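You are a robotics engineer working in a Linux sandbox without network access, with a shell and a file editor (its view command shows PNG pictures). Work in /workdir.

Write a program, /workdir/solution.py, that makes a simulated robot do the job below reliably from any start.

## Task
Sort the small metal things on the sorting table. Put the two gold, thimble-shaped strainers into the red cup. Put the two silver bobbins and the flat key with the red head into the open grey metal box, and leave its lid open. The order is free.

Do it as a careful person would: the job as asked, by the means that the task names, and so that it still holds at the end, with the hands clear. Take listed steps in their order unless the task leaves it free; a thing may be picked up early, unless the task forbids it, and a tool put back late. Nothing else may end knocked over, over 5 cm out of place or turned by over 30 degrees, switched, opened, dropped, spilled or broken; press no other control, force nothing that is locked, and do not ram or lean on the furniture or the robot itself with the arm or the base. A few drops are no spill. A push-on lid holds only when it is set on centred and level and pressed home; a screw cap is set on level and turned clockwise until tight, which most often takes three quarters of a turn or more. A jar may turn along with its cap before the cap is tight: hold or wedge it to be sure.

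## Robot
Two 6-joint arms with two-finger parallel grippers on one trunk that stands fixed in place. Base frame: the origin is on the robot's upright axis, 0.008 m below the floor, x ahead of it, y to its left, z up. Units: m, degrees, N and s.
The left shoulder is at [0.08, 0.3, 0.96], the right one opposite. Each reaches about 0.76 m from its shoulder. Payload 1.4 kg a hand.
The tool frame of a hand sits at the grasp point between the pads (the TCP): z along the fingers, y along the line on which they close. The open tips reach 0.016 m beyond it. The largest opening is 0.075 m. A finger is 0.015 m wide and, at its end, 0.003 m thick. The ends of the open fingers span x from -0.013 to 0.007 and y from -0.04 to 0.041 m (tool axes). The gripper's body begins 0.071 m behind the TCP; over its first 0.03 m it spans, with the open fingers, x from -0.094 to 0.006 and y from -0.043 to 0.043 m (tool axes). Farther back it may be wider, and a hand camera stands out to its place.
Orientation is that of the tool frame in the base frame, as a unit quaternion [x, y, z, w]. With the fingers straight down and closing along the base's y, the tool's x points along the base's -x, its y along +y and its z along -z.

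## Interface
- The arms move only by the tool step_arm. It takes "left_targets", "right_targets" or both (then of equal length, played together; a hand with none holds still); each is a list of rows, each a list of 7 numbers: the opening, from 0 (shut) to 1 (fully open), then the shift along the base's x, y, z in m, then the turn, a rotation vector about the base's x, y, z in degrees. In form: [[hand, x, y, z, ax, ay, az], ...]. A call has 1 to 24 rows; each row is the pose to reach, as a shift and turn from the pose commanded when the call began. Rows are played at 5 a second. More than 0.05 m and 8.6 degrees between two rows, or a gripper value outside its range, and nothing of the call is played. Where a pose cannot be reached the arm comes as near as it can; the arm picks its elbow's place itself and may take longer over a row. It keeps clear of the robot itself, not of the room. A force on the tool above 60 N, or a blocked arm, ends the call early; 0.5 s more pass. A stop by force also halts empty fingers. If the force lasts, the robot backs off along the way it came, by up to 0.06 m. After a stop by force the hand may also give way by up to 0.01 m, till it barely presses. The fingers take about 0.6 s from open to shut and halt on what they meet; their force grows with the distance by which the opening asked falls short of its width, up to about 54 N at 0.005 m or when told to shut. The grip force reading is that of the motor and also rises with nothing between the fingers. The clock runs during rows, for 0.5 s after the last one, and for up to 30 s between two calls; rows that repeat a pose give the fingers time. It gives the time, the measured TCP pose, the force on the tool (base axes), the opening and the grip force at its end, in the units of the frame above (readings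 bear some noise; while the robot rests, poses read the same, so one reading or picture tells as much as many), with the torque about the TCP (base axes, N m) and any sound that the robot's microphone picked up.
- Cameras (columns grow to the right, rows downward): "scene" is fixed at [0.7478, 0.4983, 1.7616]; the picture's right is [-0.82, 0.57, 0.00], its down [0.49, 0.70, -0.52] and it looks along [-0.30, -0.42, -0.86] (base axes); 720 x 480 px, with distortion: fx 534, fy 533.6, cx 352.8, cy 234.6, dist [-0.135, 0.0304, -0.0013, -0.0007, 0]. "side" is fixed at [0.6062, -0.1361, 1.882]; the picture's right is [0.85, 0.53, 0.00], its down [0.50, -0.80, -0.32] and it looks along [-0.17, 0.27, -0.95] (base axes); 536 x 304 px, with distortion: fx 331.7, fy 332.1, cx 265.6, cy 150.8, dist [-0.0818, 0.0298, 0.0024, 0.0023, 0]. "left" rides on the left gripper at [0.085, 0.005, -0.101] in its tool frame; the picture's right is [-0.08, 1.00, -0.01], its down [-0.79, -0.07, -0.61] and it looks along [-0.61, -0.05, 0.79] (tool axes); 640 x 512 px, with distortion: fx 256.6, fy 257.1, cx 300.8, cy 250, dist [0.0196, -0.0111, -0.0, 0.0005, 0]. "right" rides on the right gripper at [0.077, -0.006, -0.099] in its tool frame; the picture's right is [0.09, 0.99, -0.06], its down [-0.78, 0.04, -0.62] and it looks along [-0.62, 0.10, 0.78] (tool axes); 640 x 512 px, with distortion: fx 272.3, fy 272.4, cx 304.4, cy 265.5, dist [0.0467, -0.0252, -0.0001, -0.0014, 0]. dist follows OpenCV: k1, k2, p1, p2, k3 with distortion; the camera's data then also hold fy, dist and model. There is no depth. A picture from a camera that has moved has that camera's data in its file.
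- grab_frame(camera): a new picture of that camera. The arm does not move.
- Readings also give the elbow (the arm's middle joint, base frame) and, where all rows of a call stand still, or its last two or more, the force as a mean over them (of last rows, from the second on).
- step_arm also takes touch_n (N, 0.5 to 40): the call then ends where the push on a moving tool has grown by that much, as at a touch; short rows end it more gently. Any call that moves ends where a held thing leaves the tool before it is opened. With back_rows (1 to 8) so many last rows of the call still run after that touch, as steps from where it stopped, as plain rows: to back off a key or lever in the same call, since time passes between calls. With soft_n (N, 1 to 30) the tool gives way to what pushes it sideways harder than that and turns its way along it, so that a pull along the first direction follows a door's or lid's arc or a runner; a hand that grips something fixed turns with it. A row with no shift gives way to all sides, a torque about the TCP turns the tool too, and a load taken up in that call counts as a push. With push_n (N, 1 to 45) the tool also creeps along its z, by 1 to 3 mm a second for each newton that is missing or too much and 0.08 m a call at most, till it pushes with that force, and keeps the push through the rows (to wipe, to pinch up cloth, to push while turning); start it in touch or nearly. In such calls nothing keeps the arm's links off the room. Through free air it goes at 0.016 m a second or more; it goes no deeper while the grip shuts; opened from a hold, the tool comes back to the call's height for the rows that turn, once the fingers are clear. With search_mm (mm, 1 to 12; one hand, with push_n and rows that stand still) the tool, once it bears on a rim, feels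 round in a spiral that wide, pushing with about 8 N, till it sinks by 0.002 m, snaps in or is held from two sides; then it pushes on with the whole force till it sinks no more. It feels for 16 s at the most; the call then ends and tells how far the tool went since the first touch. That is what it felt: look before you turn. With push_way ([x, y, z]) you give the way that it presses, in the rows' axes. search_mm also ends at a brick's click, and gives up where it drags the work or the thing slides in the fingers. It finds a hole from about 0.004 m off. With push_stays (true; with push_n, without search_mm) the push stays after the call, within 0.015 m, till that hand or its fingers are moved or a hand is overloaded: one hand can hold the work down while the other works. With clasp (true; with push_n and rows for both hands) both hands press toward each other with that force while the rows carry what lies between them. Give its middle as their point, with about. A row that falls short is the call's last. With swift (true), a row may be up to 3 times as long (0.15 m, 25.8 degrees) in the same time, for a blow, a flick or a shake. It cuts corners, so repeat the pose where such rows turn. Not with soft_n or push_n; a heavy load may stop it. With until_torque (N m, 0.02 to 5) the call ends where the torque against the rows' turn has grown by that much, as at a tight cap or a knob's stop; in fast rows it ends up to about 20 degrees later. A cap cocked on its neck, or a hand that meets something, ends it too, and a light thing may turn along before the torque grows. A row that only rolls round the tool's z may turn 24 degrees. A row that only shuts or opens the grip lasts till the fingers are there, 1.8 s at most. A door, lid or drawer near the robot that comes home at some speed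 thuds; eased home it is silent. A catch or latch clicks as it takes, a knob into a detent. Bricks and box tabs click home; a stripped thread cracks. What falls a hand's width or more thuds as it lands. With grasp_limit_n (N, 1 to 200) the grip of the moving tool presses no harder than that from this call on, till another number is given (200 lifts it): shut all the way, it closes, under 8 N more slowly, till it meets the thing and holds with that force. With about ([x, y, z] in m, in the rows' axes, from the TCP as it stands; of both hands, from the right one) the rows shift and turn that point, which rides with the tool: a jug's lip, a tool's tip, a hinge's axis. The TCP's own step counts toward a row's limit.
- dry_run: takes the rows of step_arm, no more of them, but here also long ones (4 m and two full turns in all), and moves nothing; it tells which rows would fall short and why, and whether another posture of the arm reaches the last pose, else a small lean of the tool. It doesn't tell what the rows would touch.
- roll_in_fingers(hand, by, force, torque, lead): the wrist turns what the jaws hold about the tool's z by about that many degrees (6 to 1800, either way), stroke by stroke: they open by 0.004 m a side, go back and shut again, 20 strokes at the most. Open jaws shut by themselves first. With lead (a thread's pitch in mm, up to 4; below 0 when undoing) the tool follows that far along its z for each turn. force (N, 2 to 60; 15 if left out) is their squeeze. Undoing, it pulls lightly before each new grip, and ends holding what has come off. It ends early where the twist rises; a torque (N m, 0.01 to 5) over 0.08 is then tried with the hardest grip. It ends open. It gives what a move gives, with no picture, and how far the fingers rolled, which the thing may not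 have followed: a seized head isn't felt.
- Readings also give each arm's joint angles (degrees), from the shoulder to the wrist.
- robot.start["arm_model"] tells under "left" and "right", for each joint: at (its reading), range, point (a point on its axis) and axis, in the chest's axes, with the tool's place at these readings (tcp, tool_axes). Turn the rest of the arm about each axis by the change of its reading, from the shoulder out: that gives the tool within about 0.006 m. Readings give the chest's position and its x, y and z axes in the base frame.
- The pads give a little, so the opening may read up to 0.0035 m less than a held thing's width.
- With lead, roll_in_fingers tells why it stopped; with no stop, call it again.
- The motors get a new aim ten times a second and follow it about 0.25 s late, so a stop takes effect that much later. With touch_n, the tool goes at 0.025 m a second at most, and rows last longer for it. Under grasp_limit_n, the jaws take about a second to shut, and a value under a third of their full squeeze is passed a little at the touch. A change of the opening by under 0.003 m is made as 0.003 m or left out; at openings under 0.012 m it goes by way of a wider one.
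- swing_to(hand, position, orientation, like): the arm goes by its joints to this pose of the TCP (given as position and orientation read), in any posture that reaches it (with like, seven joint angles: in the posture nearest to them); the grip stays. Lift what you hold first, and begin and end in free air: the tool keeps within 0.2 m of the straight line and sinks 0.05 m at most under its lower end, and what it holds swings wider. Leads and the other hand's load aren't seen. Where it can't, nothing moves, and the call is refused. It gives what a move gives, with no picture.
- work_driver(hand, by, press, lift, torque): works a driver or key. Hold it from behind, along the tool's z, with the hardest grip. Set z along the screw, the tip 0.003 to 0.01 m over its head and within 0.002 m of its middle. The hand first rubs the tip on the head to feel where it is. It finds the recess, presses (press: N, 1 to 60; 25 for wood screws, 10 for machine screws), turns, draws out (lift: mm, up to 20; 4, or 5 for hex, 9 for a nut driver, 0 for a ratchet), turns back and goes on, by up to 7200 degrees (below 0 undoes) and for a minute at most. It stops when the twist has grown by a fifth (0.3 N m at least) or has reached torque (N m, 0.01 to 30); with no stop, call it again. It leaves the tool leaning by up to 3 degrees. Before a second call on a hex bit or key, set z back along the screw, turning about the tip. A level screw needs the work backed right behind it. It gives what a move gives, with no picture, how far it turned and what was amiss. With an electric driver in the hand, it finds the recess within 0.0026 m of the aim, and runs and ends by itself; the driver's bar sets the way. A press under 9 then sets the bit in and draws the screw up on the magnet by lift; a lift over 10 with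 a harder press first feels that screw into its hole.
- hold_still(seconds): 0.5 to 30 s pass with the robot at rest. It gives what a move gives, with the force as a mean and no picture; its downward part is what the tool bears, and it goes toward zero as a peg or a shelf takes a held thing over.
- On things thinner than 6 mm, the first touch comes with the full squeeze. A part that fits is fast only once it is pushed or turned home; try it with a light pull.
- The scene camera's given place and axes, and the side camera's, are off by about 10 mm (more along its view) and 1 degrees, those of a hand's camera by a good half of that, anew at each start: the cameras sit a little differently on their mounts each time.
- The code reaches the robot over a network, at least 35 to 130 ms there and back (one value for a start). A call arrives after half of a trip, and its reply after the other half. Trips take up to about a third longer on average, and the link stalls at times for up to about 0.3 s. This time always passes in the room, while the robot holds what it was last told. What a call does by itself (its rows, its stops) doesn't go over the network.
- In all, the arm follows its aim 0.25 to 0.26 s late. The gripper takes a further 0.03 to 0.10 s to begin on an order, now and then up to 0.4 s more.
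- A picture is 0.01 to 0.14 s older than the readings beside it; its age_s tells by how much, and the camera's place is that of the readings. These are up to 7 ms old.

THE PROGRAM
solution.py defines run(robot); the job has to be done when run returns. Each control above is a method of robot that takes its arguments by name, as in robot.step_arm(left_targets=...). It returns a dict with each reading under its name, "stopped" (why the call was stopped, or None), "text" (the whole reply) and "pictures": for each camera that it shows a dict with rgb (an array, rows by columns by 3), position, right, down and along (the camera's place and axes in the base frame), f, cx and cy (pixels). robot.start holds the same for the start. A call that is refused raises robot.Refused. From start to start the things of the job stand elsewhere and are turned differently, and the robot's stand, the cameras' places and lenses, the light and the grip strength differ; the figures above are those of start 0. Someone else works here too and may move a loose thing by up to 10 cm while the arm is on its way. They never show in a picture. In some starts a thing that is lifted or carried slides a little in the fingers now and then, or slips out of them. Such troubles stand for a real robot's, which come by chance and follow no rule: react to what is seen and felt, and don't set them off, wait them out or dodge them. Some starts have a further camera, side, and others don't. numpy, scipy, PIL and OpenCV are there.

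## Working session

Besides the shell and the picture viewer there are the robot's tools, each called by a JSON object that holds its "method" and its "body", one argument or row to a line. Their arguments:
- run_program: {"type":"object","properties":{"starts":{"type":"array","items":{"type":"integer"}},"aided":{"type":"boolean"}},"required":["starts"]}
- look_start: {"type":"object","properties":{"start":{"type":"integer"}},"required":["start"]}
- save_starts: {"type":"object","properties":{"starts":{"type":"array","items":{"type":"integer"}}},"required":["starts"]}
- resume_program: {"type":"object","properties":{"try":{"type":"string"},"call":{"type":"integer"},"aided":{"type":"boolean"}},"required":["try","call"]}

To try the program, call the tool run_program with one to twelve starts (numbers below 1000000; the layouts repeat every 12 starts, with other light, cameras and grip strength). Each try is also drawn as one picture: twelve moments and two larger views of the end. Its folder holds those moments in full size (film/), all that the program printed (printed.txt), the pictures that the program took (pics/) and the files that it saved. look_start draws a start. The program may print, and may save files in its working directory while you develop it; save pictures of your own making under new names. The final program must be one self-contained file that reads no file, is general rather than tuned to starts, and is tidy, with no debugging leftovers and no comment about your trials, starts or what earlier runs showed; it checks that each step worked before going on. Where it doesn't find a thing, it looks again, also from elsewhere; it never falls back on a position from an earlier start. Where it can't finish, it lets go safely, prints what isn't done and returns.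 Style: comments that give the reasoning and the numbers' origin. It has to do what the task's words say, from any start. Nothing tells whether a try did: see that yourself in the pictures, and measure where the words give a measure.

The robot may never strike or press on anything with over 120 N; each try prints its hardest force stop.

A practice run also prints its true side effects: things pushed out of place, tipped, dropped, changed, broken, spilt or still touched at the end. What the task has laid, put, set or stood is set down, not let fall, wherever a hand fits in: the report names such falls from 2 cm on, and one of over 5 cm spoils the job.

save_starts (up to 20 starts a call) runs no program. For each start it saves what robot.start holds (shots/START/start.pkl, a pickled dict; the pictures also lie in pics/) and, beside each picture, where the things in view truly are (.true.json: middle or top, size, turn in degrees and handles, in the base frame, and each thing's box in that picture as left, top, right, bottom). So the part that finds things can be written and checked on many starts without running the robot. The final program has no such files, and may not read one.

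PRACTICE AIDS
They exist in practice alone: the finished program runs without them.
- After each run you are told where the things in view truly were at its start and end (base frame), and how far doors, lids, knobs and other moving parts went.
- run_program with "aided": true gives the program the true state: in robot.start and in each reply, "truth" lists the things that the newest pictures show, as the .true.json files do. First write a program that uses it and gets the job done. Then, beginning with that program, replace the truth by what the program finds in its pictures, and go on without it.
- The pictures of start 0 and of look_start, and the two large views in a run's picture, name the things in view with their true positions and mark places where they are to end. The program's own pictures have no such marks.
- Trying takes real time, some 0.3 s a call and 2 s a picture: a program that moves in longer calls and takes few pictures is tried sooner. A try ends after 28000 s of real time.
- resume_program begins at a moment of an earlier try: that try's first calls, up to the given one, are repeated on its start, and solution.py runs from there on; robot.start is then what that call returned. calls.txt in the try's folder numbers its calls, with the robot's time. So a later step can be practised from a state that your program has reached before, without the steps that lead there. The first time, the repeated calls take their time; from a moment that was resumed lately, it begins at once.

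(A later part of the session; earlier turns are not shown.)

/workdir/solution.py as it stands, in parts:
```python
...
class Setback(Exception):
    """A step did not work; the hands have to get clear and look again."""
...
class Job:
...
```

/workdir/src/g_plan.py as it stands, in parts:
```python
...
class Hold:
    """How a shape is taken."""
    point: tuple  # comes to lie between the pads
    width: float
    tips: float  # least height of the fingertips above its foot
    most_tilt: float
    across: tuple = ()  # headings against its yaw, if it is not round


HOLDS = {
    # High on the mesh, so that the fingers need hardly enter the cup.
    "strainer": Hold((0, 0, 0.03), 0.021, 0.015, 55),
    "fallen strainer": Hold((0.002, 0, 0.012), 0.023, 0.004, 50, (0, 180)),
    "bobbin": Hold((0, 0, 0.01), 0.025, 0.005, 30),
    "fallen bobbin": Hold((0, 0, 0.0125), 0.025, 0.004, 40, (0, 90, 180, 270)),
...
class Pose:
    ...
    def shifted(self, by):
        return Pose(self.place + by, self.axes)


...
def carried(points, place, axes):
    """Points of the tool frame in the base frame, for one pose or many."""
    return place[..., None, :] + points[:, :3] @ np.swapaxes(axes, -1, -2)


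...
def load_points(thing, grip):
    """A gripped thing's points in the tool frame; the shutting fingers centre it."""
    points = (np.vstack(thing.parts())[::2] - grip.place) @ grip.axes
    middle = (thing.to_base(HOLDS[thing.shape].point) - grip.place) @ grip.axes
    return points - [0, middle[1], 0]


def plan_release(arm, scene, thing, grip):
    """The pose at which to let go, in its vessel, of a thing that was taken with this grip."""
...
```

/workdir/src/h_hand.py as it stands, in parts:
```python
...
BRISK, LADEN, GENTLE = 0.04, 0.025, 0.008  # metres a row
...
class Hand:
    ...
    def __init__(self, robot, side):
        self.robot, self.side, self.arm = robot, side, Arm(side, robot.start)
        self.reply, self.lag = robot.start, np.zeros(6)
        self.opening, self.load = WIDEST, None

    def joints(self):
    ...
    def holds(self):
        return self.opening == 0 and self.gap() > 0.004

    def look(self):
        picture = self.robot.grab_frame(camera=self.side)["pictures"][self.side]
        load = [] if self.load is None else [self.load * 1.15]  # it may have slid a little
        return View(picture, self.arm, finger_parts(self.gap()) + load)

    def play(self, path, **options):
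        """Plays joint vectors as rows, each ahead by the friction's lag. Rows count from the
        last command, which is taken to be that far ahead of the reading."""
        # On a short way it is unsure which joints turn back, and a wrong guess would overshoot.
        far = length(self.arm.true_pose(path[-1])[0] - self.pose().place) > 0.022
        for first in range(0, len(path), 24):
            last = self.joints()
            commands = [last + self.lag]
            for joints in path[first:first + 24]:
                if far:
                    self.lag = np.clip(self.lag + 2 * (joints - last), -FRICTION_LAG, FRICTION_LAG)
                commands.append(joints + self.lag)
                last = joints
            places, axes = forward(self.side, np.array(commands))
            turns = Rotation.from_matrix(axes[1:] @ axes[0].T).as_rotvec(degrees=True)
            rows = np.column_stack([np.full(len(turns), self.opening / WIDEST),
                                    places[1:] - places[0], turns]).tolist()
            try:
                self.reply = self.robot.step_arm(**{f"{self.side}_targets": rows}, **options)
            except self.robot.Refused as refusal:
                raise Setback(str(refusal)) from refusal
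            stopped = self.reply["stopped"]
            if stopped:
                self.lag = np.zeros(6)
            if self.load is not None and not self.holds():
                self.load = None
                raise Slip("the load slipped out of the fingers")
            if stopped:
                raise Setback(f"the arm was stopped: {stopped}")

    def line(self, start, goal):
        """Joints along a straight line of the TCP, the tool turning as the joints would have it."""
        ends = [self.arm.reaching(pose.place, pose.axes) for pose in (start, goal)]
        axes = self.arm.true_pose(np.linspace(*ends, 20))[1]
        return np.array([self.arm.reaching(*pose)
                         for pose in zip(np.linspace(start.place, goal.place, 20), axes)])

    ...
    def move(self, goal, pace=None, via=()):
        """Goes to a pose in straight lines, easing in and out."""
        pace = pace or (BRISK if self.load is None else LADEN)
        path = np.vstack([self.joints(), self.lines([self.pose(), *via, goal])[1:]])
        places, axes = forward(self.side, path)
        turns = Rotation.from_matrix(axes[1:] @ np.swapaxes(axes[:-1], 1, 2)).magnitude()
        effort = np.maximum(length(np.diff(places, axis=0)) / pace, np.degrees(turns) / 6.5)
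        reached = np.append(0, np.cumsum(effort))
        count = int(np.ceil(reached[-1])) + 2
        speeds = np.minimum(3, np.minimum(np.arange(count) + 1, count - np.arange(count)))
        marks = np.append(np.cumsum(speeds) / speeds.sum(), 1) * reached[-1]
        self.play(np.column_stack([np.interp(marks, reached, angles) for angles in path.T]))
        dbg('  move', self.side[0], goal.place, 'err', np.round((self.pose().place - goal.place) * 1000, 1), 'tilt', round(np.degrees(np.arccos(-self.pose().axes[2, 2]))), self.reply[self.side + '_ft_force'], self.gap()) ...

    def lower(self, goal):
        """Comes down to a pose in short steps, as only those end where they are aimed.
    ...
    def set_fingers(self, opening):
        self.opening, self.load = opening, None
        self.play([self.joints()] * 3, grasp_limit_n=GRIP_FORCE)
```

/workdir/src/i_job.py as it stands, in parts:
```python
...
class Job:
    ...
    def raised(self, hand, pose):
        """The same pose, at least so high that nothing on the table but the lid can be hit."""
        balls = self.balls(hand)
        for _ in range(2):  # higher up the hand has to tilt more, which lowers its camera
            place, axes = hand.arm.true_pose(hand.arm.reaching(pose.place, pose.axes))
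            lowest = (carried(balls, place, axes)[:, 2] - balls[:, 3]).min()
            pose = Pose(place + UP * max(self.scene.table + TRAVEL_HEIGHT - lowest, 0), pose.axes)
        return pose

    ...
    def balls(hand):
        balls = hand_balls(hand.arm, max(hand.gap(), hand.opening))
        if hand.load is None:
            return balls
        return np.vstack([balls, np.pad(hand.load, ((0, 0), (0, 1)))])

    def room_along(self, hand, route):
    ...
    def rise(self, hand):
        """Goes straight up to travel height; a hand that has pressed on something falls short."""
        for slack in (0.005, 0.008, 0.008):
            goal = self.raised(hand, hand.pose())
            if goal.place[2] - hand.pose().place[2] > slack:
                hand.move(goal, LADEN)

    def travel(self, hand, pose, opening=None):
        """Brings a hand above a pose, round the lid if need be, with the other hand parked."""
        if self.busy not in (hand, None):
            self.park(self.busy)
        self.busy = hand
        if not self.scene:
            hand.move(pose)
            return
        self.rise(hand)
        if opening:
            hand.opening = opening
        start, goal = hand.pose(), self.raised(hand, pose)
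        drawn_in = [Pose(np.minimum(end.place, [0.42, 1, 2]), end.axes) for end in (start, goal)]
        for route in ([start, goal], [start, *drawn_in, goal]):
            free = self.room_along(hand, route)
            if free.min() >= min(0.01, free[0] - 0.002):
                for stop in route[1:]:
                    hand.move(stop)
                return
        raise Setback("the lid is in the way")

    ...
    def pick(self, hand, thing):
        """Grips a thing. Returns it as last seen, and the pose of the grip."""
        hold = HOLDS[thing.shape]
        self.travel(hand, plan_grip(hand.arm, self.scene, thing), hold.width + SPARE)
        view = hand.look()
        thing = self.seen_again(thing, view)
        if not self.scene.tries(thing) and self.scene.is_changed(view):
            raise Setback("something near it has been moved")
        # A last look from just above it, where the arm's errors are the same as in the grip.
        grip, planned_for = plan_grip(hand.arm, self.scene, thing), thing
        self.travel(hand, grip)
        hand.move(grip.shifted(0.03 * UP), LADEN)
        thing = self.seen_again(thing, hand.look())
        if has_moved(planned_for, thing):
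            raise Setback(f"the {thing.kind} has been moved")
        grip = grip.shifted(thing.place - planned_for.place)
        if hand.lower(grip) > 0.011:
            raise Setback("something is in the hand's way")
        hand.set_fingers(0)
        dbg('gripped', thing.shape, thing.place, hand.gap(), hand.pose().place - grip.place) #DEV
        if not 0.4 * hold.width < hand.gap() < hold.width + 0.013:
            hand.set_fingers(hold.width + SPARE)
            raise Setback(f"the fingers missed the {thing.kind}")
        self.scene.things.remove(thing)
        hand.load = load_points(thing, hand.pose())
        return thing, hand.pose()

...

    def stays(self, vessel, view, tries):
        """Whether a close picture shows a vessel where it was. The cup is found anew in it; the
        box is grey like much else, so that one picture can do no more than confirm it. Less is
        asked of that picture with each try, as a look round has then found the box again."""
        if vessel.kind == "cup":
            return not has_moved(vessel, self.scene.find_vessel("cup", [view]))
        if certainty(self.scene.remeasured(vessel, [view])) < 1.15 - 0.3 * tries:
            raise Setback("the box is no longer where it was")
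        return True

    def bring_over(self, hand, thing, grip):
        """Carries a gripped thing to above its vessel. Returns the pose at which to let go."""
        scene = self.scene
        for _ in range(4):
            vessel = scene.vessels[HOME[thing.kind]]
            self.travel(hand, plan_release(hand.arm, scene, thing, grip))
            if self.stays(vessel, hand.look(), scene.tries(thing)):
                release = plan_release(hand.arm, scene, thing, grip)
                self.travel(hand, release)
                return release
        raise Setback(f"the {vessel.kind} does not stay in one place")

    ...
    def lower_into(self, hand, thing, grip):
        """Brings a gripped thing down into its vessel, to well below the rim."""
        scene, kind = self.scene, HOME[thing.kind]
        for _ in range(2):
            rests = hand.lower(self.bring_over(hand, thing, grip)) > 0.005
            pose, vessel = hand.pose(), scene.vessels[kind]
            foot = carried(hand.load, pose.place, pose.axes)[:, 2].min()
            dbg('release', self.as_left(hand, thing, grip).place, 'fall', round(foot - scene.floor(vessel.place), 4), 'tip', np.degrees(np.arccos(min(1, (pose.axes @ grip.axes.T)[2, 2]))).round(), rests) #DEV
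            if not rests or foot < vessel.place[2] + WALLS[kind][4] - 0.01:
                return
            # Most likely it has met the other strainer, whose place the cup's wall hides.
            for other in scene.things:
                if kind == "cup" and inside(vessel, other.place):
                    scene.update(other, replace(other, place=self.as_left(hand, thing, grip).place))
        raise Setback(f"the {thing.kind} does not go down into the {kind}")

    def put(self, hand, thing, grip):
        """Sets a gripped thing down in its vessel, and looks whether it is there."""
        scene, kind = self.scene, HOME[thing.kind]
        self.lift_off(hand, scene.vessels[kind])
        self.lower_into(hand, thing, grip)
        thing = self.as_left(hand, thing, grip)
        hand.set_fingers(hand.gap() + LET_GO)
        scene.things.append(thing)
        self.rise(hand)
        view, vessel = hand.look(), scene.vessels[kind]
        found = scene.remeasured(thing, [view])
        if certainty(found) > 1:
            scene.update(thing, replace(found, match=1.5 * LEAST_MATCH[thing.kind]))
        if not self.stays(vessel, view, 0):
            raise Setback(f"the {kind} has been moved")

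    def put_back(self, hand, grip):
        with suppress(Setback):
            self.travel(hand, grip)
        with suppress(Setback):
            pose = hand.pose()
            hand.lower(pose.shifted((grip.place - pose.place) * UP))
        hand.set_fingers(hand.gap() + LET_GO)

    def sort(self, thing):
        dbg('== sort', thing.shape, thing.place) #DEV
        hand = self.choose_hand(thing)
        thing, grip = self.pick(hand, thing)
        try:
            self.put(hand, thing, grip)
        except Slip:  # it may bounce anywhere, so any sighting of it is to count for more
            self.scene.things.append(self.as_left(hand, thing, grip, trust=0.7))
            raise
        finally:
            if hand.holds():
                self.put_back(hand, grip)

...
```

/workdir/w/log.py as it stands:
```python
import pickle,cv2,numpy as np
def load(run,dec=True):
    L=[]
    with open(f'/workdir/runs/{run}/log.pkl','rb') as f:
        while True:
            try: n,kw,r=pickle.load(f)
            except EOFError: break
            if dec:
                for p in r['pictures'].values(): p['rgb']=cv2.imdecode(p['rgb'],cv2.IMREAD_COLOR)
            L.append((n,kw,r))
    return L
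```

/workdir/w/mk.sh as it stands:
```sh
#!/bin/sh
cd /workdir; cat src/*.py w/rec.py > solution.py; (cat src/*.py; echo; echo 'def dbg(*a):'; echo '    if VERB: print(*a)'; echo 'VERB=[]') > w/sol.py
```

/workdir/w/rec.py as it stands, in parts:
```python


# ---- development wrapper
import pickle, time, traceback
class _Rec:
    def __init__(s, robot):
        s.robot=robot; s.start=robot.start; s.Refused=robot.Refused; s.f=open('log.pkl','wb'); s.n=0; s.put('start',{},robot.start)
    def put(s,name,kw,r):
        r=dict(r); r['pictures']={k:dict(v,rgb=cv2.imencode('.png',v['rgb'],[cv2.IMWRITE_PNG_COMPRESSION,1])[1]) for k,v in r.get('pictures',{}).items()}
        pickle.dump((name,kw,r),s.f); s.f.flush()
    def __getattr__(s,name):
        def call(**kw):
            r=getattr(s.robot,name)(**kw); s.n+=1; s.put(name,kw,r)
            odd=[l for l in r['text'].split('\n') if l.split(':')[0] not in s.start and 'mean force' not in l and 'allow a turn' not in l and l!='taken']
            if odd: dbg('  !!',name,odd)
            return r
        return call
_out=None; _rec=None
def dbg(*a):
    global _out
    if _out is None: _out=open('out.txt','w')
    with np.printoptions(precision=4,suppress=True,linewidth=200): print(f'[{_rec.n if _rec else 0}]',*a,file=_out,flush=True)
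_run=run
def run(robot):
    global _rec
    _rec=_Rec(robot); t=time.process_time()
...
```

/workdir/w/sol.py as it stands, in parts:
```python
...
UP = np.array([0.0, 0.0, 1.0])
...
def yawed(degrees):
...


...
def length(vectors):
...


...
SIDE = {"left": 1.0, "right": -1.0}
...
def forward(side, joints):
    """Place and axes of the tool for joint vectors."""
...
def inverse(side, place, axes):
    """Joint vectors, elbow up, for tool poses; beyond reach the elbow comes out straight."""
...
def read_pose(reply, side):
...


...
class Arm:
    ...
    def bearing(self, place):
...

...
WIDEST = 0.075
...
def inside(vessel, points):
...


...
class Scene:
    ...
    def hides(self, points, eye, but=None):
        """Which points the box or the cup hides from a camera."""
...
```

View /workdir/w/m.png

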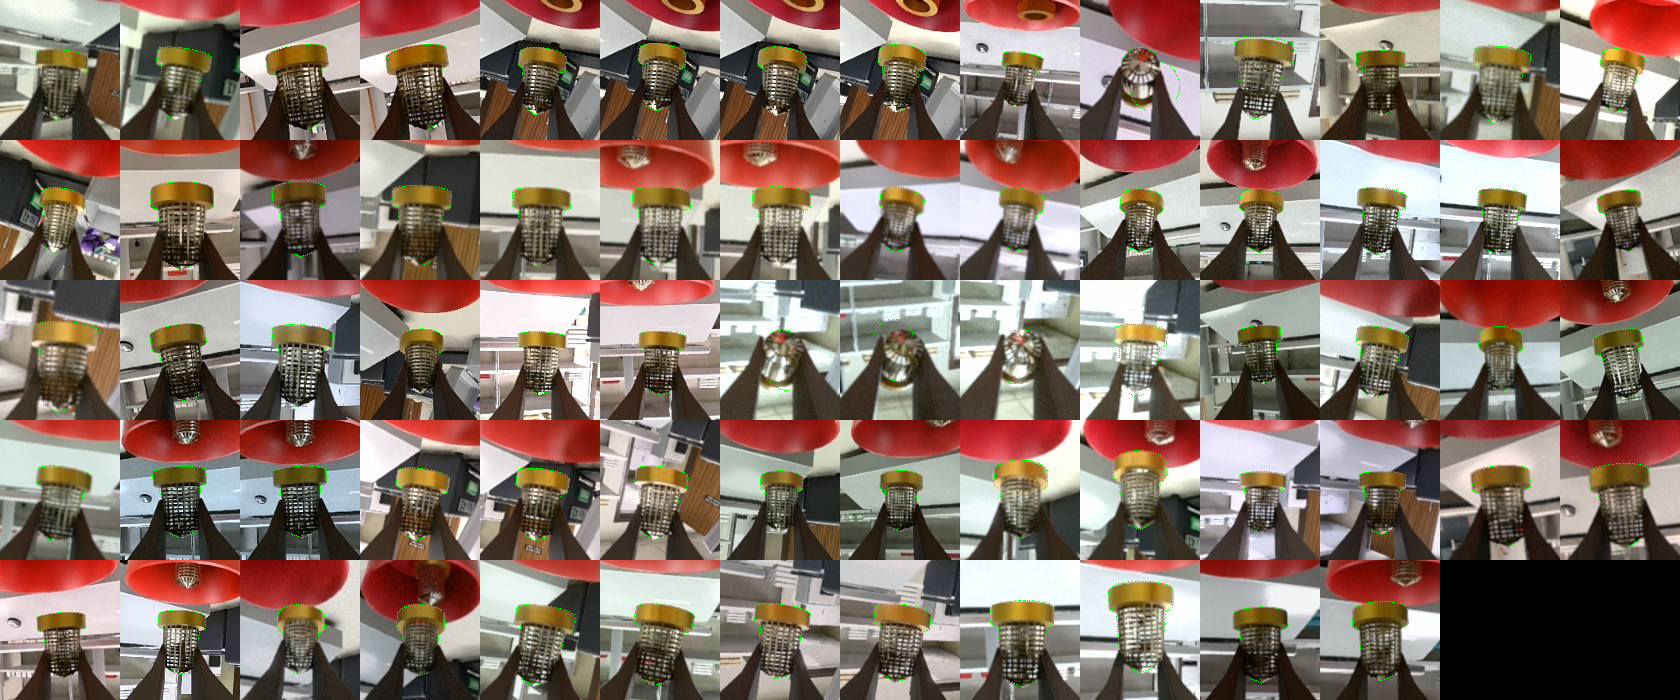

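```bash
cd /workdir && for r in 015_start123 015_start126 016_start204 016_start207 016_start209 016_start211 016_start212; do echo "## $r"; grep -B6 "release.*True" runs/$r/out.txt | grep -v "again" | cut -c1-130; done; echo; for r in 016_start204 016_start209; do awk '/gripped strainer/{p=4} p-->0' runs/$r/out.txt | cut -c1-130; done
```

```text
## 015_start123
[64]   move r [ 0.4852 -0.0657  0.9634] err [1.1 0.4 0.5] tilt 50 [-0.5, -0.6, -3.2] 0.0201
[65]   move r [ 0.678  -0.0902  0.9641] err [ 1.9 -0.  10.9] tilt 58 [-10.8, -1.9, -1.1] 0.0201
[67]   move r [ 0.6665 -0.0841  0.9638] err [ 0.  -1.9 -8.7] tilt 54 [-11.4, -2.2, -2.2] 0.0201
[68]   move r [ 0.6665 -0.0841  0.9271] err [-3.4  3.3 -1.5] tilt 54 [5.1, 1.0, 0.4] 0.0201
[69]   move r [ 0.6665 -0.0841  0.9106] err [ 0.1  2.2 13.8] tilt 54 [-2.7, -1.6, 0.9] 0.0201
[69] release [ 0.6717 -0.0775  0.8635] fall 0.0291 tip 4.0 True
--
[84]   move r [ 0.5014 -0.2491  0.9633] err [ 0.8  0.1 -1. ] tilt 51 [0.1, -0.4, -2.4] 0.0195
[85]   move r [ 0.6738 -0.1067  0.9645] err [ 2.3  5.2 14.1] tilt 53 [-0.3, -0.4, 1.0] 0.0195
[87]   move r [ 0.6735 -0.1068  0.9645] err [ -3.1   0.2 -23. ] tilt 49 [-4.8, -1.7, -2.1] 0.0195
[88]   move r [ 0.6735 -0.1068  0.9239] err [-0.2 -1.1 14.7] tilt 49 [-5.5, -2.2, -1.2] 0.0195
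[89]   move r [ 0.6735 -0.1068  0.9236] err [ 7.4  2.9 13.1] tilt 50 [2.9, 0.7, 2.6] 0.0198
[89] release [ 0.687  -0.1041  0.8653] fall 0.0396 tip 1.0 True
## 015_start126
[64]   move r [ 0.7206 -0.1298  0.9599] err [ 3.1 -1.5  6.9] tilt 59 [-13.2, -3.6, -2.5] 0.0191
[66]   move r [ 0.7186 -0.1303  0.9599] err [ -0.9  -2.2 -19.2] tilt 56 [3.3, 0.2, -1.4] 0.0191
[67]   move r [ 0.7186 -0.1303  0.9235] err [-1.2 -0.5  2.2] tilt 57 [8.9, 2.4, -0.6] 0.0191
[68]   move r [ 0.7186 -0.1303  0.9107] err [ 0.7 -0.7  7.8] tilt 58 [4.7, 1.0, -0.3] 0.0191
[69]   move r [ 0.7186 -0.1303  0.9055] err [0.5 0.1 6.6] tilt 58 [0.5, -0.6, 0.9] 0.0191
[69] release [ 0.726  -0.1288  0.8589] fall 0.0205 tip 4.0 True
--
[121]   move l [0.5842 0.284  0.9443] err [ 0.1 -1.2 -0.4] tilt 18 [-8.3, 0.2, -2.0] 0.0254
[123]   move l [0.5842 0.284  0.9443] err [ 0.1 -0.1 -4.9] tilt 18 [-0.4, -0.9, -0.2] 0.0254
[124]   move l [0.5842 0.284  0.8932] err [0.3 0.9 4.8] tilt 19 [8.4, -1.3, 0.6] 0.0254
[125]   move l [0.5842 0.284  0.8829] err [ 1.6  0.7 11.1] tilt 19 [-9.8, 0.1, -2.3] 0.0254
[126]   move l [0.5842 0.284  0.879 ] err [1.4 0.5 2.5] tilt 19 [-2.7, 0.2, 0.6] 0.0254
[126] release [0.591  0.2831 0.8563] fall 0.0082 tip 1.0 True
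## 016_start204
[88]   move r [0.6697 0.0299 0.971 ] err [0.1 0.1 2.5] tilt 61 [3.7, 2.4, 1.3] 0.0192
[89]   move r [0.6678 0.0317 0.971 ] err [-0.8  0.2 -6.7] tilt 60 [-6.5, -2.7, -1.5] 0.0192
[90]   move r [0.6678 0.0317 0.9314] err [-1.6 -0.1  4.1] tilt 60 [3.3, 2.4, 0.2] 0.0192
[91]   move r [0.6678 0.0317 0.9206] err [ 0.6 -0.6 10.9] tilt 61 [0.9, 1.3, 0.4] 0.0192
[92]   move r [0.6678 0.0317 0.9165] err [0.3 2.4 5. ] tilt 61 [3.6, 0.8, 0.3] 0.0192
[92] release [0.6764 0.0385 0.8666] fall 0.0219 tip 7.0 True
## 016_start207
[68]   move r [ 0.6723 -0.0879  0.9627] err [ 1.  -0.4 -5.4] tilt 56 [6.8, 1.1, 1.1] 0.0196
[69]   move r [ 0.6726 -0.0836  0.9627] err [-0.2  0.3  5.1] tilt 57 [-6.1, -1.8, -1.6] 0.0196
[70]   move r [ 0.6726 -0.0836  0.9278] err [0.1 3.7 3.1] tilt 57 [4.3, 1.0, 0.4] 0.0193
[71]   move r [ 0.6726 -0.0836  0.916 ] err [-1.9  0.3  3.6] tilt 56 [-0.7, -0.4, -0.5] 0.0193
[72]   move r [ 0.6726 -0.0836  0.9098] err [0.9 0.2 8.7] tilt 57 [0.1, 0.5, 0.9] 0.0193
[72] release [ 0.6807 -0.0774  0.865 ] fall 0.0226 tip 7.0 True
## 016_start209
[64]   move r [ 0.5011 -0.0667  0.9692] err [ 0.9  0.1 -0.6] tilt 38 [0.4, 0.1, -3.3] 0.0188
[65]   move r [ 0.6335 -0.0852  0.969 ] err [ 1.   1.8 -1. ] tilt 41 [8.8, 2.5, 0.9] 0.0186
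[67]   move r [ 0.6337 -0.0858  0.969 ] err [-0.5  0.1 -5.3] tilt 41 [1.5, 1.2, 0.1] 0.0186
[68]   move r [ 0.6337 -0.0858  0.9258] err [-0.9 -0.4  5.8] tilt 40 [8.0, 2.6, 1.6] 0.0186
[69]   move r [ 0.6337 -0.0858  0.9166] err [ 0.4 -0.2 12.4] tilt 40 [-0.4, 0.2, 0.9] 0.0186
[69] release [ 0.6366 -0.0835  0.8647] fall 0.032 tip 1.0 True
## 016_start211
[65]   move l [0.6781 0.1023 0.9686] err [0.4 0.3 0.7] tilt 53 [-10.2, 1.8, -3.3] 0.0195
[67]   move l [0.6788 0.1046 0.9686] err [ 0.5 -1.3  0.1] tilt 53 [4.4, -1.4, 1.2] 0.0195
[68]   move l [0.6788 0.1046 0.9267] err [-0.7  1.4  0.4] tilt 50 [-8.9, 1.2, -0.8] 0.0195
[69]   move l [0.6788 0.1046 0.9121] err [ 4.4 -2.1  5.5] tilt 52 [6.6, -1.9, 4.5] 0.0195
[70]   move l [0.6788 0.1046 0.9087] err [ 3.5 -2.   9.6] tilt 52 [7.4, -2.3, 5.2] 0.0195
[70] release [0.6885 0.0971 0.8661] fall 0.0203 tip 5.0 True
## 016_start212
[64]   move l [0.6913 0.0289 0.9645] err [ 0.4 -1.4  2.4] tilt 58 [-11.9, 3.0, -3.4] 0.0184
[66]   move l [0.6928 0.0311 0.9645] err [ -0.7   0.1 -11.9] tilt 56 [7.7, -4.4, 0.2] 0.0184
[67]   move l [0.6928 0.0311 0.928 ] err [-0.2  1.2  5.3] tilt 58 [4.1, -1.7, 0.5] 0.0184
[68]   move l [0.6928 0.0311 0.9184] err [2.6 0.2 9.7] tilt 59 [4.6, -2.3, 0.7] 0.0184
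[69]   move l [0.6928 0.0311 0.9131] err [-0.6  0.9  6.6] tilt 58 [0.6, -0.7, 1.6] 0.0184
[69] release [0.6992 0.0297 0.8615] fall 0.0236 tip 3.0 True

[63] gripped strainer [ 0.5377 -0.0026  0.8692] 0.0189 [ 0.0004  0.0017 -0.0021]
[64]   move l [0.5335 0.002  0.9687] err [-1.6 -0.8 -3.1] tilt 53 [-4.9, 3.8, -2.9] 0.0181
[65]   move l [0.6705 0.0051 0.9693] err [ 2.5 -1.1 14.4] tilt 60 [1.7, -1.5, 2.5] 0.0181
[66]    again cup [0.6752 0.0174 0.8639] [ 1.8  0.7 -1.2] 0 47
[84] gripped strainer [ 0.4875 -0.1589  0.8657] 0.0192 [-0.0007  0.0013 -0.0008]
[85]   move r [ 0.5791 -0.0717  0.97  ] err [ 1.4 -3.3  1. ] tilt 54 [-1.3, -0.6, 1.2] 0.0192
[86]   move r [0.6692 0.0286 0.971 ] err [ 0.5  1.2 -8.7] tilt 60 [-0.4, 0.0, -0.8] 0.0192
[87]    again cup [0.6765 0.0159 0.8646] [-1.4  3.1 -2.1] 0 48
[62] gripped strainer [ 0.5087 -0.0625  0.8679] 0.0188 [ 0.0018 -0.0001 -0.0019]
[63]   move r [ 0.5065 -0.0647  0.9686] err [ -5.3  -2.  -13.5] tilt 38 [-0.8, -0.7, -2.2] 0.0188
[64]   move r [ 0.5011 -0.0667  0.9692] err [ 0.9  0.1 -0.6] tilt 38 [0.4, 0.1, -3.3] 0.0188
[65]   move r [ 0.6335 -0.0852  0.969 ] err [ 1.   1.8 -1. ] tilt 41 [8.8, 2.5, 0.9] 0.0186
[81] gripped strainer [ 0.4832 -0.3027  0.8656] 0.0188 [ 0.0002 -0.0002 -0.0019]
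[82]   move r [ 0.5602 -0.2011  0.9686] err [-2.2  3.4 -6.1] tilt 38 [-6.0, -1.6, -2.7] 0.0184
[83]   move r [ 0.558  -0.1977  0.9688] err [-0.3 -0.3 -1.4] tilt 38 [-4.7, -1.2, -1.3] 0.0184
[84]   move r [ 0.6276 -0.1155  0.969 ] err [ 1.1 -2.1  5.4] tilt 42 [-6.6, -2.0, -2.6] 0.0178
```

```bash
cd /workdir/w && cat lag.py creep.py mv.py | head -120
```

```text
import sys; sys.path.insert(0,'../src')
from a_base import *
from log import load
from plot import scat
from mont import mont
np.set_printoptions(suppress=True,precision=2,linewidth=170)
A=[]
for s in range(24,36):
    L=load(f'005_start{s}',False)
    for h in SIDE:
        pose=lambda r:(np.array(r[h+'_position']),Rotation.from_quat(r[h+'_orientation']).as_matrix())
        p,R=pose(L[0][2]); D=[]; qp=inverse(h,p,R)
        for n,kw,r in L[1:]:
            if n!='step_arm' or h+'_targets' not in kw: continue
            rows=np.array(kw[h+'_targets']); P=p+rows[:,1:4]; RR=Rotation.from_rotvec(rows[:,4:],degrees=True).as_matrix()@R
            qc=inverse(h,P,RR); p,R=P[-1],RR[-1]; q=inverse(h,*pose(r))
            p1,R1=forward(h,q); p2,R2=forward(h,q+np.eye(6)*1e-5)
            J=np.c_[(p2-p1),Rotation.from_matrix(R2@R1.T).as_rotvec()]/1e-5
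            tau=J@np.r_[r[h+'_ft_force'],r[h+'_torque']]
            D.append([np.degrees(qc[-1]-q),np.degrees(qc[-1]-qc[-4]),tau,np.degrees(q)]); qp=q
        D=np.array(D); A.append(D)

ims=[]
for k in(0,1,8):
  for j in range(6): ims.append(scat([(A[k][:,1,j],A[k][:,0,j])],f'dq j{j+1}'))
for j in range(6): ims.append(scat([(A[8][:,2,j],A[8][:,0,j]),(A[1][:,2,j],A[1][:,0,j])],f'tau j{j+1}'))
mont(ims,'m.png',6,300,[' ']*24)
import sys,glob
from ev import *
from log import load
from collections import defaultdict
S=defaultdict(list)
for d in sorted(g for a in sys.argv[1:] for g in glob.glob(f'/workdir/runs/{a}*')):
    run=d.split('/')[-1]
    try: L=load(run,False)
    except Exception: continue
    cur=None
    for k,(n,kw,r) in enumerate(L):
        if n!='step_arm': continue
        h='left' if 'left_targets' in kw else 'right'; op=kw[h+'_targets'][-1][0]; p,R=read_pose(r,h); gap=r[h+'_finger_gap']
        if op>0:
            if cur and len(cur['d'])>2: S[cur['kind']].append(cur)
            cur=None; continue
        T=[t for t in r.get('truth',[]) if NM.get(t['name']) in HOME]
        if not T: continue
        t=min(T,key=lambda t:length(np.array(t['centre'])-p)); rel=(np.array(t['centre'])-p)@R
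        if cur is None:
            if gap>.004 and length(rel)<.04: cur=dict(run=run,k=k,kind=NM[t['name']],rel=rel,d=[],g=[gap])
        elif length(rel)<.06: cur['d'].append(length(rel-cur['rel'])); cur['g'].append(gap)
for kind,C in S.items():
    m=np.array([max(c['d'][:3]) for c in C])*1000; print(kind,len(C),'creep mm pct',np.percentile(m,[50,90,100]).round(1))
    for c in C:
        if max(c['d'][:3])>.002: print('   ',c['run'],c['k'],np.round(np.array(c['d'])*1000,1),np.round(np.array(c['g'])*1000,1))
import pickle
LOG=[]; OUT=open("out.txt","w")
class Mover:
    def __init__(s,robot):
        s.robot=robot; s.r=robot.start; s.g={'left':1.0,'right':1.0}
        LOG.append(('start',dict(s.r)))
    def pose(s,h): return np.array(s.r[h+'_position']),Rot.from_quat(s.r[h+'_orientation']).as_matrix()
    def go(s,h,p,R,g=None,step=0.035,hold=1,**kw):
        p0,R0=s.pose(h)
        if g is not None: s.g[h]=g
        d=np.array(p)-p0; rv=Rot.from_matrix(R@R0.T).as_rotvec(degrees=True)
        n=int(max(1,np.ceil(np.linalg.norm(d)/step),np.ceil(np.linalg.norm(rv)/8)))
        rows=[[float(x) for x in [s.g[h],*(d*k/n),*(rv*k/n)]] for k in list(range(1,n+1))+[n]*hold]
        s.r=s.robot.step_arm(**{h+'_targets':rows[:24]},**kw)
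        if n>24: return s.go(h,p,R,g,step,hold,**kw)
        p1,R1=s.pose(h)
        print(h,np.round(p,3),'err',np.round((p1-p)*1000,1),np.round(Rot.from_matrix(R1@R.T).as_rotvec(degrees=True),1),s.r[h+'_ft_force'],s.r[h+'_finger_gap'],s.r['stopped'],[(k,v) for k,v in s.r.items() if k not in LOG[0][1] and 'mean' not in k and 'allow' not in k],s.r["time_s"],file=OUT,flush=True)
    def pic(s,h):
        f=s.robot.grab_frame(camera=h)
        LOG.append((h,dict(s.r,pictures={}),dict(f['pictures'][h]),f.get('truth')))
```

```bash
cd /workdir/w && cat > lg.py <<'E'
import sys,glob,pickle
from ev import *
from log import load
A=[]
for d in sorted(g for a in ('013','015','016','018') for g in glob.glob(f'/workdir/runs/{a}*')):
    run=d.split('/')[-1]; L=load(run,False)
    for h in SIDE:
        p,R=read_pose(L[0][2],h); D=[]; q0=inverse(h,p,R); c0=q0
        for k,(n,kw,r) in enumerate(L):
            if n!='step_arm' or h+'_targets' not in kw: continue
            if r['stopped']: break
            rows=np.array(kw[h+'_targets']); P=p+rows[:,1:4]; RR=Rotation.from_rotvec(rows[:,4:],degrees=True).as_matrix()@R
            qc=inverse(h,P,RR); p,R=P[-1],RR[-1]; q=inverse(h,*read_pose(r,h))
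            D.append(dict(k=k,c0=c0,q0=q0,qc=qc,q=q,ft=r[h+'_ft_force'],tq=r[h+'_torque'],op=rows[-1,0],t=r['time_s'])); q0=q; c0=qc[-1]
        A.append((run,h,D))
pickle.dump(A,open('LG.pkl','wb'))
E
python lg.py; cat > lg2.py <<'E'
import pickle,sys
from ev import *
np.set_printoptions(precision=2,suppress=True,linewidth=200,sign=' ',floatmode='fixed')
A=pickle.load(open('LG.pkl','rb'))
for run,h,D in A:
    if (run,h) in (('015_start123','right'),('016_start212','left')):
        print(run,h)
        for d in D:
            if 56<=d['k']<=92:
                z=lambda q:forward(h,q)[0]
                print(d['k'],len(d['qc']),'dcmd',np.degrees(d['qc'][-1]-d['c0'])[1:4],'lag',np.degrees(d['qc'][-1]-d['q'])[1:4],'q',np.degrees(d['q'][1:4]).round().astype(int),'dz cmd %.1f got %.1f zlag %.1f'%((z(d['qc'][-1])-z(d['c0']))[2]*1000,(z(d['q'])-z(d['q0']))[2]*1000,(z(d['qc'][-1])-z(d['q']))[2]*1000))
E
python lg2.py
```

```text
015_start123 right
56 4 dcmd [ 0.39 -0.68  0.23] lag [ 0.24 -0.41 -0.12] q [  16  106    9] dz cmd 0.9 got -0.1 zlag 1.2
57 4 dcmd [ 1.89  2.12 -4.08] lag [ 0.80  0.13 -0.48] q [  18  108    5] dz cmd -19.0 got -11.7 zlag -6.2
59 6 dcmd [ 1.50  2.26 -3.02] lag [ 0.64  0.32 -0.44] q [  19  110    2] dz cmd -19.4 got -19.3 zlag -6.2
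60 5 dcmd [ 1.33  1.91 -3.17] lag [ 0.76  0.16 -0.30] q [ 21 112  -2] dz cmd -15.0 got -14.7 zlag -6.5
61 4 dcmd [ 0.42  0.21 -0.52] lag [ 0.70  0.19 -0.17] q [ 21 112  -2] dz cmd -3.4 got -3.3 zlag -6.6
62 3 dcmd [ 0.00  0.00  0.00] lag [ 0.45  0.18 -0.11] q [ 21 112  -2] dz cmd 0.0 got -2.0 zlag -4.6
63 6 dcmd [-6.03 -9.57 15.01] lag [-0.68 -0.95  0.26] q [  16  104   12] dz cmd 73.8 got 57.9 zlag 11.3
64 4 dcmd [-0.53 -1.57  2.10] lag [-0.88 -0.57  0.06] q [  16  102   15] dz cmd 9.6 got 10.1 zlag 10.9
65 11 dcmd [ 46.27 -70.96  22.31] lag [ 0.53  0.52 -0.15] q [ 61  30  37] dz cmd -3.3 got 16.3 zlag -8.7
67 4 dcmd [-0.40  1.18  2.79] lag [-1.13  2.48 -1.74] q [ 62  29  42] dz cmd -10.7 got -19.3 zlag -0.2
68 7 dcmd [-1.29  7.40 -6.03] lag [ 0.21 -1.57  0.65] q [ 60  40  33] dz cmd -22.5 got -29.5 zlag 6.9
69 5 dcmd [ 1.24  0.89 -1.77] lag [ 1.24 -1.02  0.16] q [ 60  41  32] dz cmd -14.8 got -1.3 zlag -6.7
70 3 dcmd [ 0.00  0.00  0.00] lag [ 1.07 -0.84  0.43] q [ 60  40  32] dz cmd 0.0 got -0.0 zlag -6.7
71 5 dcmd [  3.84 -13.75  10.59] lag [ 2.19 -3.43  2.09] q [ 63  29  41] dz cmd 25.7 got 24.6 zlag -5.5
73 4 dcmd [-0.23 -0.89  0.61] lag [ 1.05 -2.68  1.56] q [ 64  28  42] dz cmd 7.0 got -1.6 zlag 3.1
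74 4 dcmd [-1.59  1.67 -1.11] lag [ 0.43 -2.02  1.22] q [ 63  29  41] dz cmd 8.8 got 6.0 zlag 5.9
75 10 dcmd [-55.90  88.89 -34.77] lag [-0.72  0.80 -0.51] q [   8  115    8] dz cmd -7.3 got -2.7 zlag 1.3
77 4 dcmd [ 0.78  0.95 -1.12] lag [ 0.07 -0.01 -0.14] q [   8  116    6] dz cmd -9.3 got -7.9 zlag -0.1
78 5 dcmd [ 3.90  2.54 -5.12] lag [ 0.56 -0.01  0.01] q [  11  119    1] dz cmd -32.4 got -28.4 zlag -4.1
80 5 dcmd [ 0.84  1.47 -2.63] lag [ 0.70  0.04 -0.14] q [ 12 120  -1] dz cmd -9.0 got -8.0 zlag -5.1
81 5 dcmd [ 1.76  1.66 -3.39] lag [ 0.51  0.13 -0.17] q [ 14 122  -5] dz cmd -14.9 got -15.8 zlag -4.2
82 4 dcmd [ 0.32  0.52 -0.97] lag [ 0.77  0.12 -0.39] q [ 14 123  -5] dz cmd -3.2 got -1.9 zlag -5.5
83 3 dcmd [ 0.00  0.00  0.00] lag [ 0.53 -0.21  0.03] q [ 14 123  -6] dz cmd 0.0 got -2.8 zlag -2.7
84 6 dcmd [ -7.58 -10.54  16.89] lag [-0.65 -0.73  0.16] q [   8  113   11] dz cmd 82.1 got 69.9 zlag 9.5
85 12 dcmd [ 54.44 -85.33  31.71] lag [ 0.19  1.83 -0.55] q [ 61  25  43] dz cmd -3.0 got 19.7 zlag -13.3
87 4 dcmd [-0.68  3.52 -1.13] lag [-0.16 -1.42  0.75] q [ 61  32  41] dz cmd -13.9 got -36.8 zlag 9.6
88 6 dcmd [ 3.05 -2.62  0.78] lag [ 1.61 -2.22  1.01] q [ 62  30  41] dz cmd -17.4 got -2.8 zlag -5.0
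89 5 dcmd [ 2.05 -1.29  0.48] lag [ 0.26  2.07  0.40] q [ 66  24  42] dz cmd -14.9 got -1.8 zlag -18.0
90 5 dcmd [-6.02  6.28 -3.97] lag [-0.80 -1.09  0.59] q [ 61  34  38] dz cmd 32.9 got 0.1 zlag 14.8
91 5 dcmd [ 0.69 -7.26  4.93] lag [ 0.61 -1.14  0.28] q [ 60  27  44] dz cmd 29.7 got 44.0 zlag 0.5
92 6 dcmd [-0.24  2.81  2.51] lag [ 0.98 -1.30  0.92] q [ 59  30  45] dz cmd -23.8 got -19.4 zlag -3.9
016_start212 left
57 5 dcmd [ 1.54 -2.19  1.60] lag [ 0.62 -0.27 -0.11] q [ 25  94   5] dz cmd -1.9 got -0.2 zlag -3.2
58 5 dcmd [ 1.73  5.03 -5.54] lag [ 0.93  0.13 -0.37] q [ 26  98   0] dz cmd -35.0 got -30.0 zlag -8.3
60 5 dcmd [ 1.20  1.14 -2.77] lag [ 0.81  0.46 -0.85] q [28 99 -3] dz cmd -11.0 got -11.1 zlag -8.1
61 5 dcmd [ 1.30  1.92 -3.49] lag [ 0.69  0.42 -0.58] q [ 29 101  -6] dz cmd -14.9 got -15.5 zlag -7.5
62 3 dcmd [ 0.00  0.00  0.00] lag [ 0.72 -0.05  0.07] q [ 29 102  -7] dz cmd 0.0 got -1.0 zlag -6.5
63 6 dcmd [-6.11 -9.58 14.47] lag [-0.83 -0.85  0.36] q [ 25  93   7] dz cmd 81.1 got 61.8 zlag 12.8
64 12 dcmd [ 39.83 -65.96  22.32] lag [ 0.43 -0.83  0.27] q [ 63  27  30] dz cmd 0.6 got 13.1 zlag 0.3
66 4 dcmd [-1.70  4.10 -2.71] lag [-1.39  1.05 -1.29] q [ 63  29  29] dz cmd -2.3 got -14.4 zlag 12.5
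67 7 dcmd [ -3.87  12.80 -10.62] lag [-1.28  0.73 -1.33] q [ 59  42  18] dz cmd -17.9 got -19.1 zlag 13.7
68 5 dcmd [ 0.76  1.63 -1.94] lag [-0.64  0.74 -0.61] q [ 59  44  15] dz cmd -15.0 got -5.1 zlag 3.7
69 5 dcmd [ 0.76  0.98 -0.37] lag [ 0.31  0.12 -0.50] q [ 59  45  15] dz cmd -15.2 got -8.6 zlag -2.9
70 3 dcmd [ 0.00  0.00  0.00] lag [ 0.23  0.30 -0.68] q [ 59  45  15] dz cmd 0.0 got -0.1 zlag -2.8
71 5 dcmd [  2.13 -12.33  10.90] lag [ 1.67 -2.38  1.76] q [ 60  36  23] dz cmd 33.9 got 38.2 zlag -7.0
73 17 dcmd [-73.66  69.73  46.74] lag [-0.41 -0.71  0.26] q [-12 104  72] dz cmd 66.0 got 54.1 zlag 4.8
85 6 dcmd [ 25.99 -31.65  10.56] lag [ 0.71 -0.67  0.27] q [ 13  72  82] dz cmd 20.3 got 26.1 zlag -1.0
87 13 dcmd [ 11.10 -17.24   2.06] lag [ 0.36  0.01 -0.21] q [ 25  54  85] dz cmd 10.5 got 11.9 zlag -2.3
89 10 dcmd [-0.02  5.76 -0.28] lag [ 0.52 -0.26  0.38] q [ 25  60  84] dz cmd -26.1 got -26.3 zlag -2.1
91 8 dcmd [ 19.61 -31.29  -9.25] lag [ 1.42 -2.08  1.14] q [ 43  31  74] dz cmd 12.0 got 12.6 zlag -2.8
```

```bash
cd /workdir && python - <<'E'
def sub(p,*pairs):
    s=open(p).read()
    for a,b in pairs:
        assert s.count(a)==1,(p,a,s.count(a))
        s=s.replace(a,b)
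    open(p,'w').write(s)
sub('src/g_plan.py',
("""    across: tuple = ()  # headings against its yaw, if it is not round
""","""    across: tuple = ()  # headings against its yaw, if it is not round
    taper: float = 0.0  # if it narrows upward: the millimetres of height for one of width
"""),
("Hold((0, 0, 0.03), 0.021, 0.015, 55)","Hold((0, 0, 0.03), 0.021, 0.015, 55, taper=7)"))
sub('src/h_hand.py',
("        self.opening, self.load = WIDEST, None\n","""        self.opening = WIDEST
        self.held = None  # or a thing, with the hand's pose and the fingers' gap as it was gripped
"""),
("""    def look(self):
""","""    def grip(self):
        \"\"\"The pose of the grip, higher up the load by as much as that has slid down since, which
        the fingers feel on a taper. After 20 mm they would have lost it.\"\"\"
        thing, pose, gap = self.held
        return pose.shifted(UP * np.clip((gap - self.gap()) * HOLDS[thing.shape].taper, 0, 0.02))

    def load(self):
        return load_points(self.held[0], self.grip())

    def look(self):
"""),
("        load = [] if self.load is None else [self.load * 1.15]  # it may have slid a little\n",
 "        load = [self.load() * 1.15] if self.held else []  # with a margin\n"),
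("""            if self.load is not None and not self.holds():
                self.load = None
""","""            if self.held and not self.holds():
                self.held = None
"""),
("(BRISK if self.load is None else LADEN)","(LADEN if self.held else BRISK)"),
("self.opening, self.load = opening, None","self.opening, self.held = opening, None"))
sub('src/i_job.py',
("""        if hand.load is None:
            return balls
        return np.vstack([balls, np.pad(hand.load, ((0, 0), (0, 1)))])
""","""        return np.vstack([balls, np.pad(hand.load(), ((0, 0), (0, 1)))]) if hand.held else balls
"""),
("""    def travel(self, hand, pose, opening=None):
""","""    def clear_cup(self, hand, goal):
        \"\"\"Far out the arm may dip by 2 cm as it turns back, enough to drag the cup by its rim.
        So a hand that leaves the cup draws back on a rising line.\"\"\"
        pose, cup = hand.pose(), self.scene.vessels["cup"]
        if length((pose.place - cup.place)[:2]) < 0.06 < length((goal.place - cup.place)[:2]):
            hand.move(pose.shifted(yawed(hand.arm.bearing(pose.place)) @ [-0.05, 0, 0.025]))

    def travel(self, hand, pose, opening=None):
"""),
("""        self.rise(hand)
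        if opening:
""","""        self.rise(hand)
        self.clear_cup(hand, pose)
        if opening:
"""),
("        hand.load = load_points(thing, hand.pose())\n","        hand.held = thing, hand.pose(), hand.gap()\n"),
("""    def stays(self, vessel, view, tries):
""","""    def stop_short(self, hand, thing):
        \"\"\"Halts a cup's width before the goal, so that a load that has slid down on the way is
        raised again before it passes over the rim.\"\"\"
        release = plan_release(hand.arm, self.scene, thing, hand.grip())
        back = (hand.pose().place - release.place) * [1, 1, 0]
        if length(back) > 0.11:
            self.travel(hand, release.shifted(0.09 * back / length(back)))

    def stays(self, vessel, view, tries):
"""),
("    def bring_over(self, hand, thing, grip):","    def bring_over(self, hand, thing):"),
("            self.travel(hand, plan_release(hand.arm, scene, thing, grip))","            self.travel(hand, plan_release(hand.arm, scene, thing, hand.grip()))"),
("                release = plan_release(hand.arm, scene, thing, grip)\n","                release = plan_release(hand.arm, scene, thing, hand.grip())\n"),
("""        for _ in range(2):
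            rests = hand.lower(self.bring_over(hand, thing, grip)) > 0.005""","""        for attempt in range(3):
            rests = hand.lower(self.bring_over(hand, thing)) > 0.005"""),
("carried(hand.load, pose.place","carried(hand.load(), pose.place"),
("""            # Most likely it has met the other strainer, whose place the cup's wall hides.
            for other in scene.things:
                if kind == "cup" and inside(vessel, other.place):""","""            # Once, that may be the joints' friction. Twice, it has most likely met the other
            # strainer, whose place the cup's wall hides.
            for other in scene.things:
                if attempt and kind == "cup" and inside(vessel, other.place):"""),
("""        self.lower_into(hand, thing, grip)
""","""        if kind == "cup":
            self.stop_short(hand, thing)
        self.lower_into(hand, thing, grip)
"""),
("""    def put_back(self, hand, grip):
""","""    def put_back(self, hand):
        grip = hand.grip()
"""),
("self.put_back(hand, grip)","self.put_back(hand)"))
E
grep -n "\.load\b" src/*.py; sh w/mk.sh; python -c "import solution"; cat w/drop.py
```

```text
src/h_hand.py:41:        load = [self.load() * 1.15] if self.held else []  # with a margin
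src/i_job.py:47:        return np.vstack([balls, np.pad(hand.load(), ((0, 0), (0, 1)))]) if hand.held else balls
src/i_job.py:235:            foot = carried(hand.load(), pose.place, pose.axes)[:, 2].min()


# ---- development: let things fall on purpose, to test the recovery
class _Drop:
    def __init__(s,robot):
        s.robot=robot; s.start=robot.start; s.Refused=robot.Refused; s.rng=np.random.default_rng(int(abs(robot.start['right_position'][0])*1e5)); s.due=None; s.left=4
    def grab_frame(s,**kw): return s.robot.grab_frame(**kw)
    def step_arm(s,**kw):
        key=[k for k in kw if k.endswith('targets')][0]; rows=kw[key]
        if 'grasp_limit_n' in kw:
            s.due=int(s.rng.choice([0,1,1])) if rows[0][0]==0 and s.left and s.rng.random()<.6 else None
        elif s.due is not None:
            s.due-=1
            if s.due<0:
                i=min(int(s.rng.integers(2,len(rows))),19); s.due=None; s.left-=1; dbg('  !! DROP')
                s.robot.step_arm(**{key:rows[:i-1]+[[.6]+r[1:] for r in (rows[i-1],rows[i],rows[i],rows[i])]})
                return s.robot.step_arm(**{key:[[0]*7]*2})
        return s.robot.step_arm(**kw)
_run0=_run
def _run(r): _run0(_Drop(r))
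```

```bash
cd /workdir && cat > w/block.py <<'E'


# ---- development: pretend that each strainer is blocked once, to test carrying it back
_li=Job.lower_into; _n=[0]
def _blocked(self,hand,thing,grip):
    _li(self,hand,thing,grip)
    if thing.kind=='strainer':
        _n[0]+=1
        if _n[0] in (1,3): raise Setback('pretended block')
Job.lower_into=_blocked
E
sh w/mk.sh; cat w/block.py >> solution.py; python -c "import solution"
```

```text
(no output)
```

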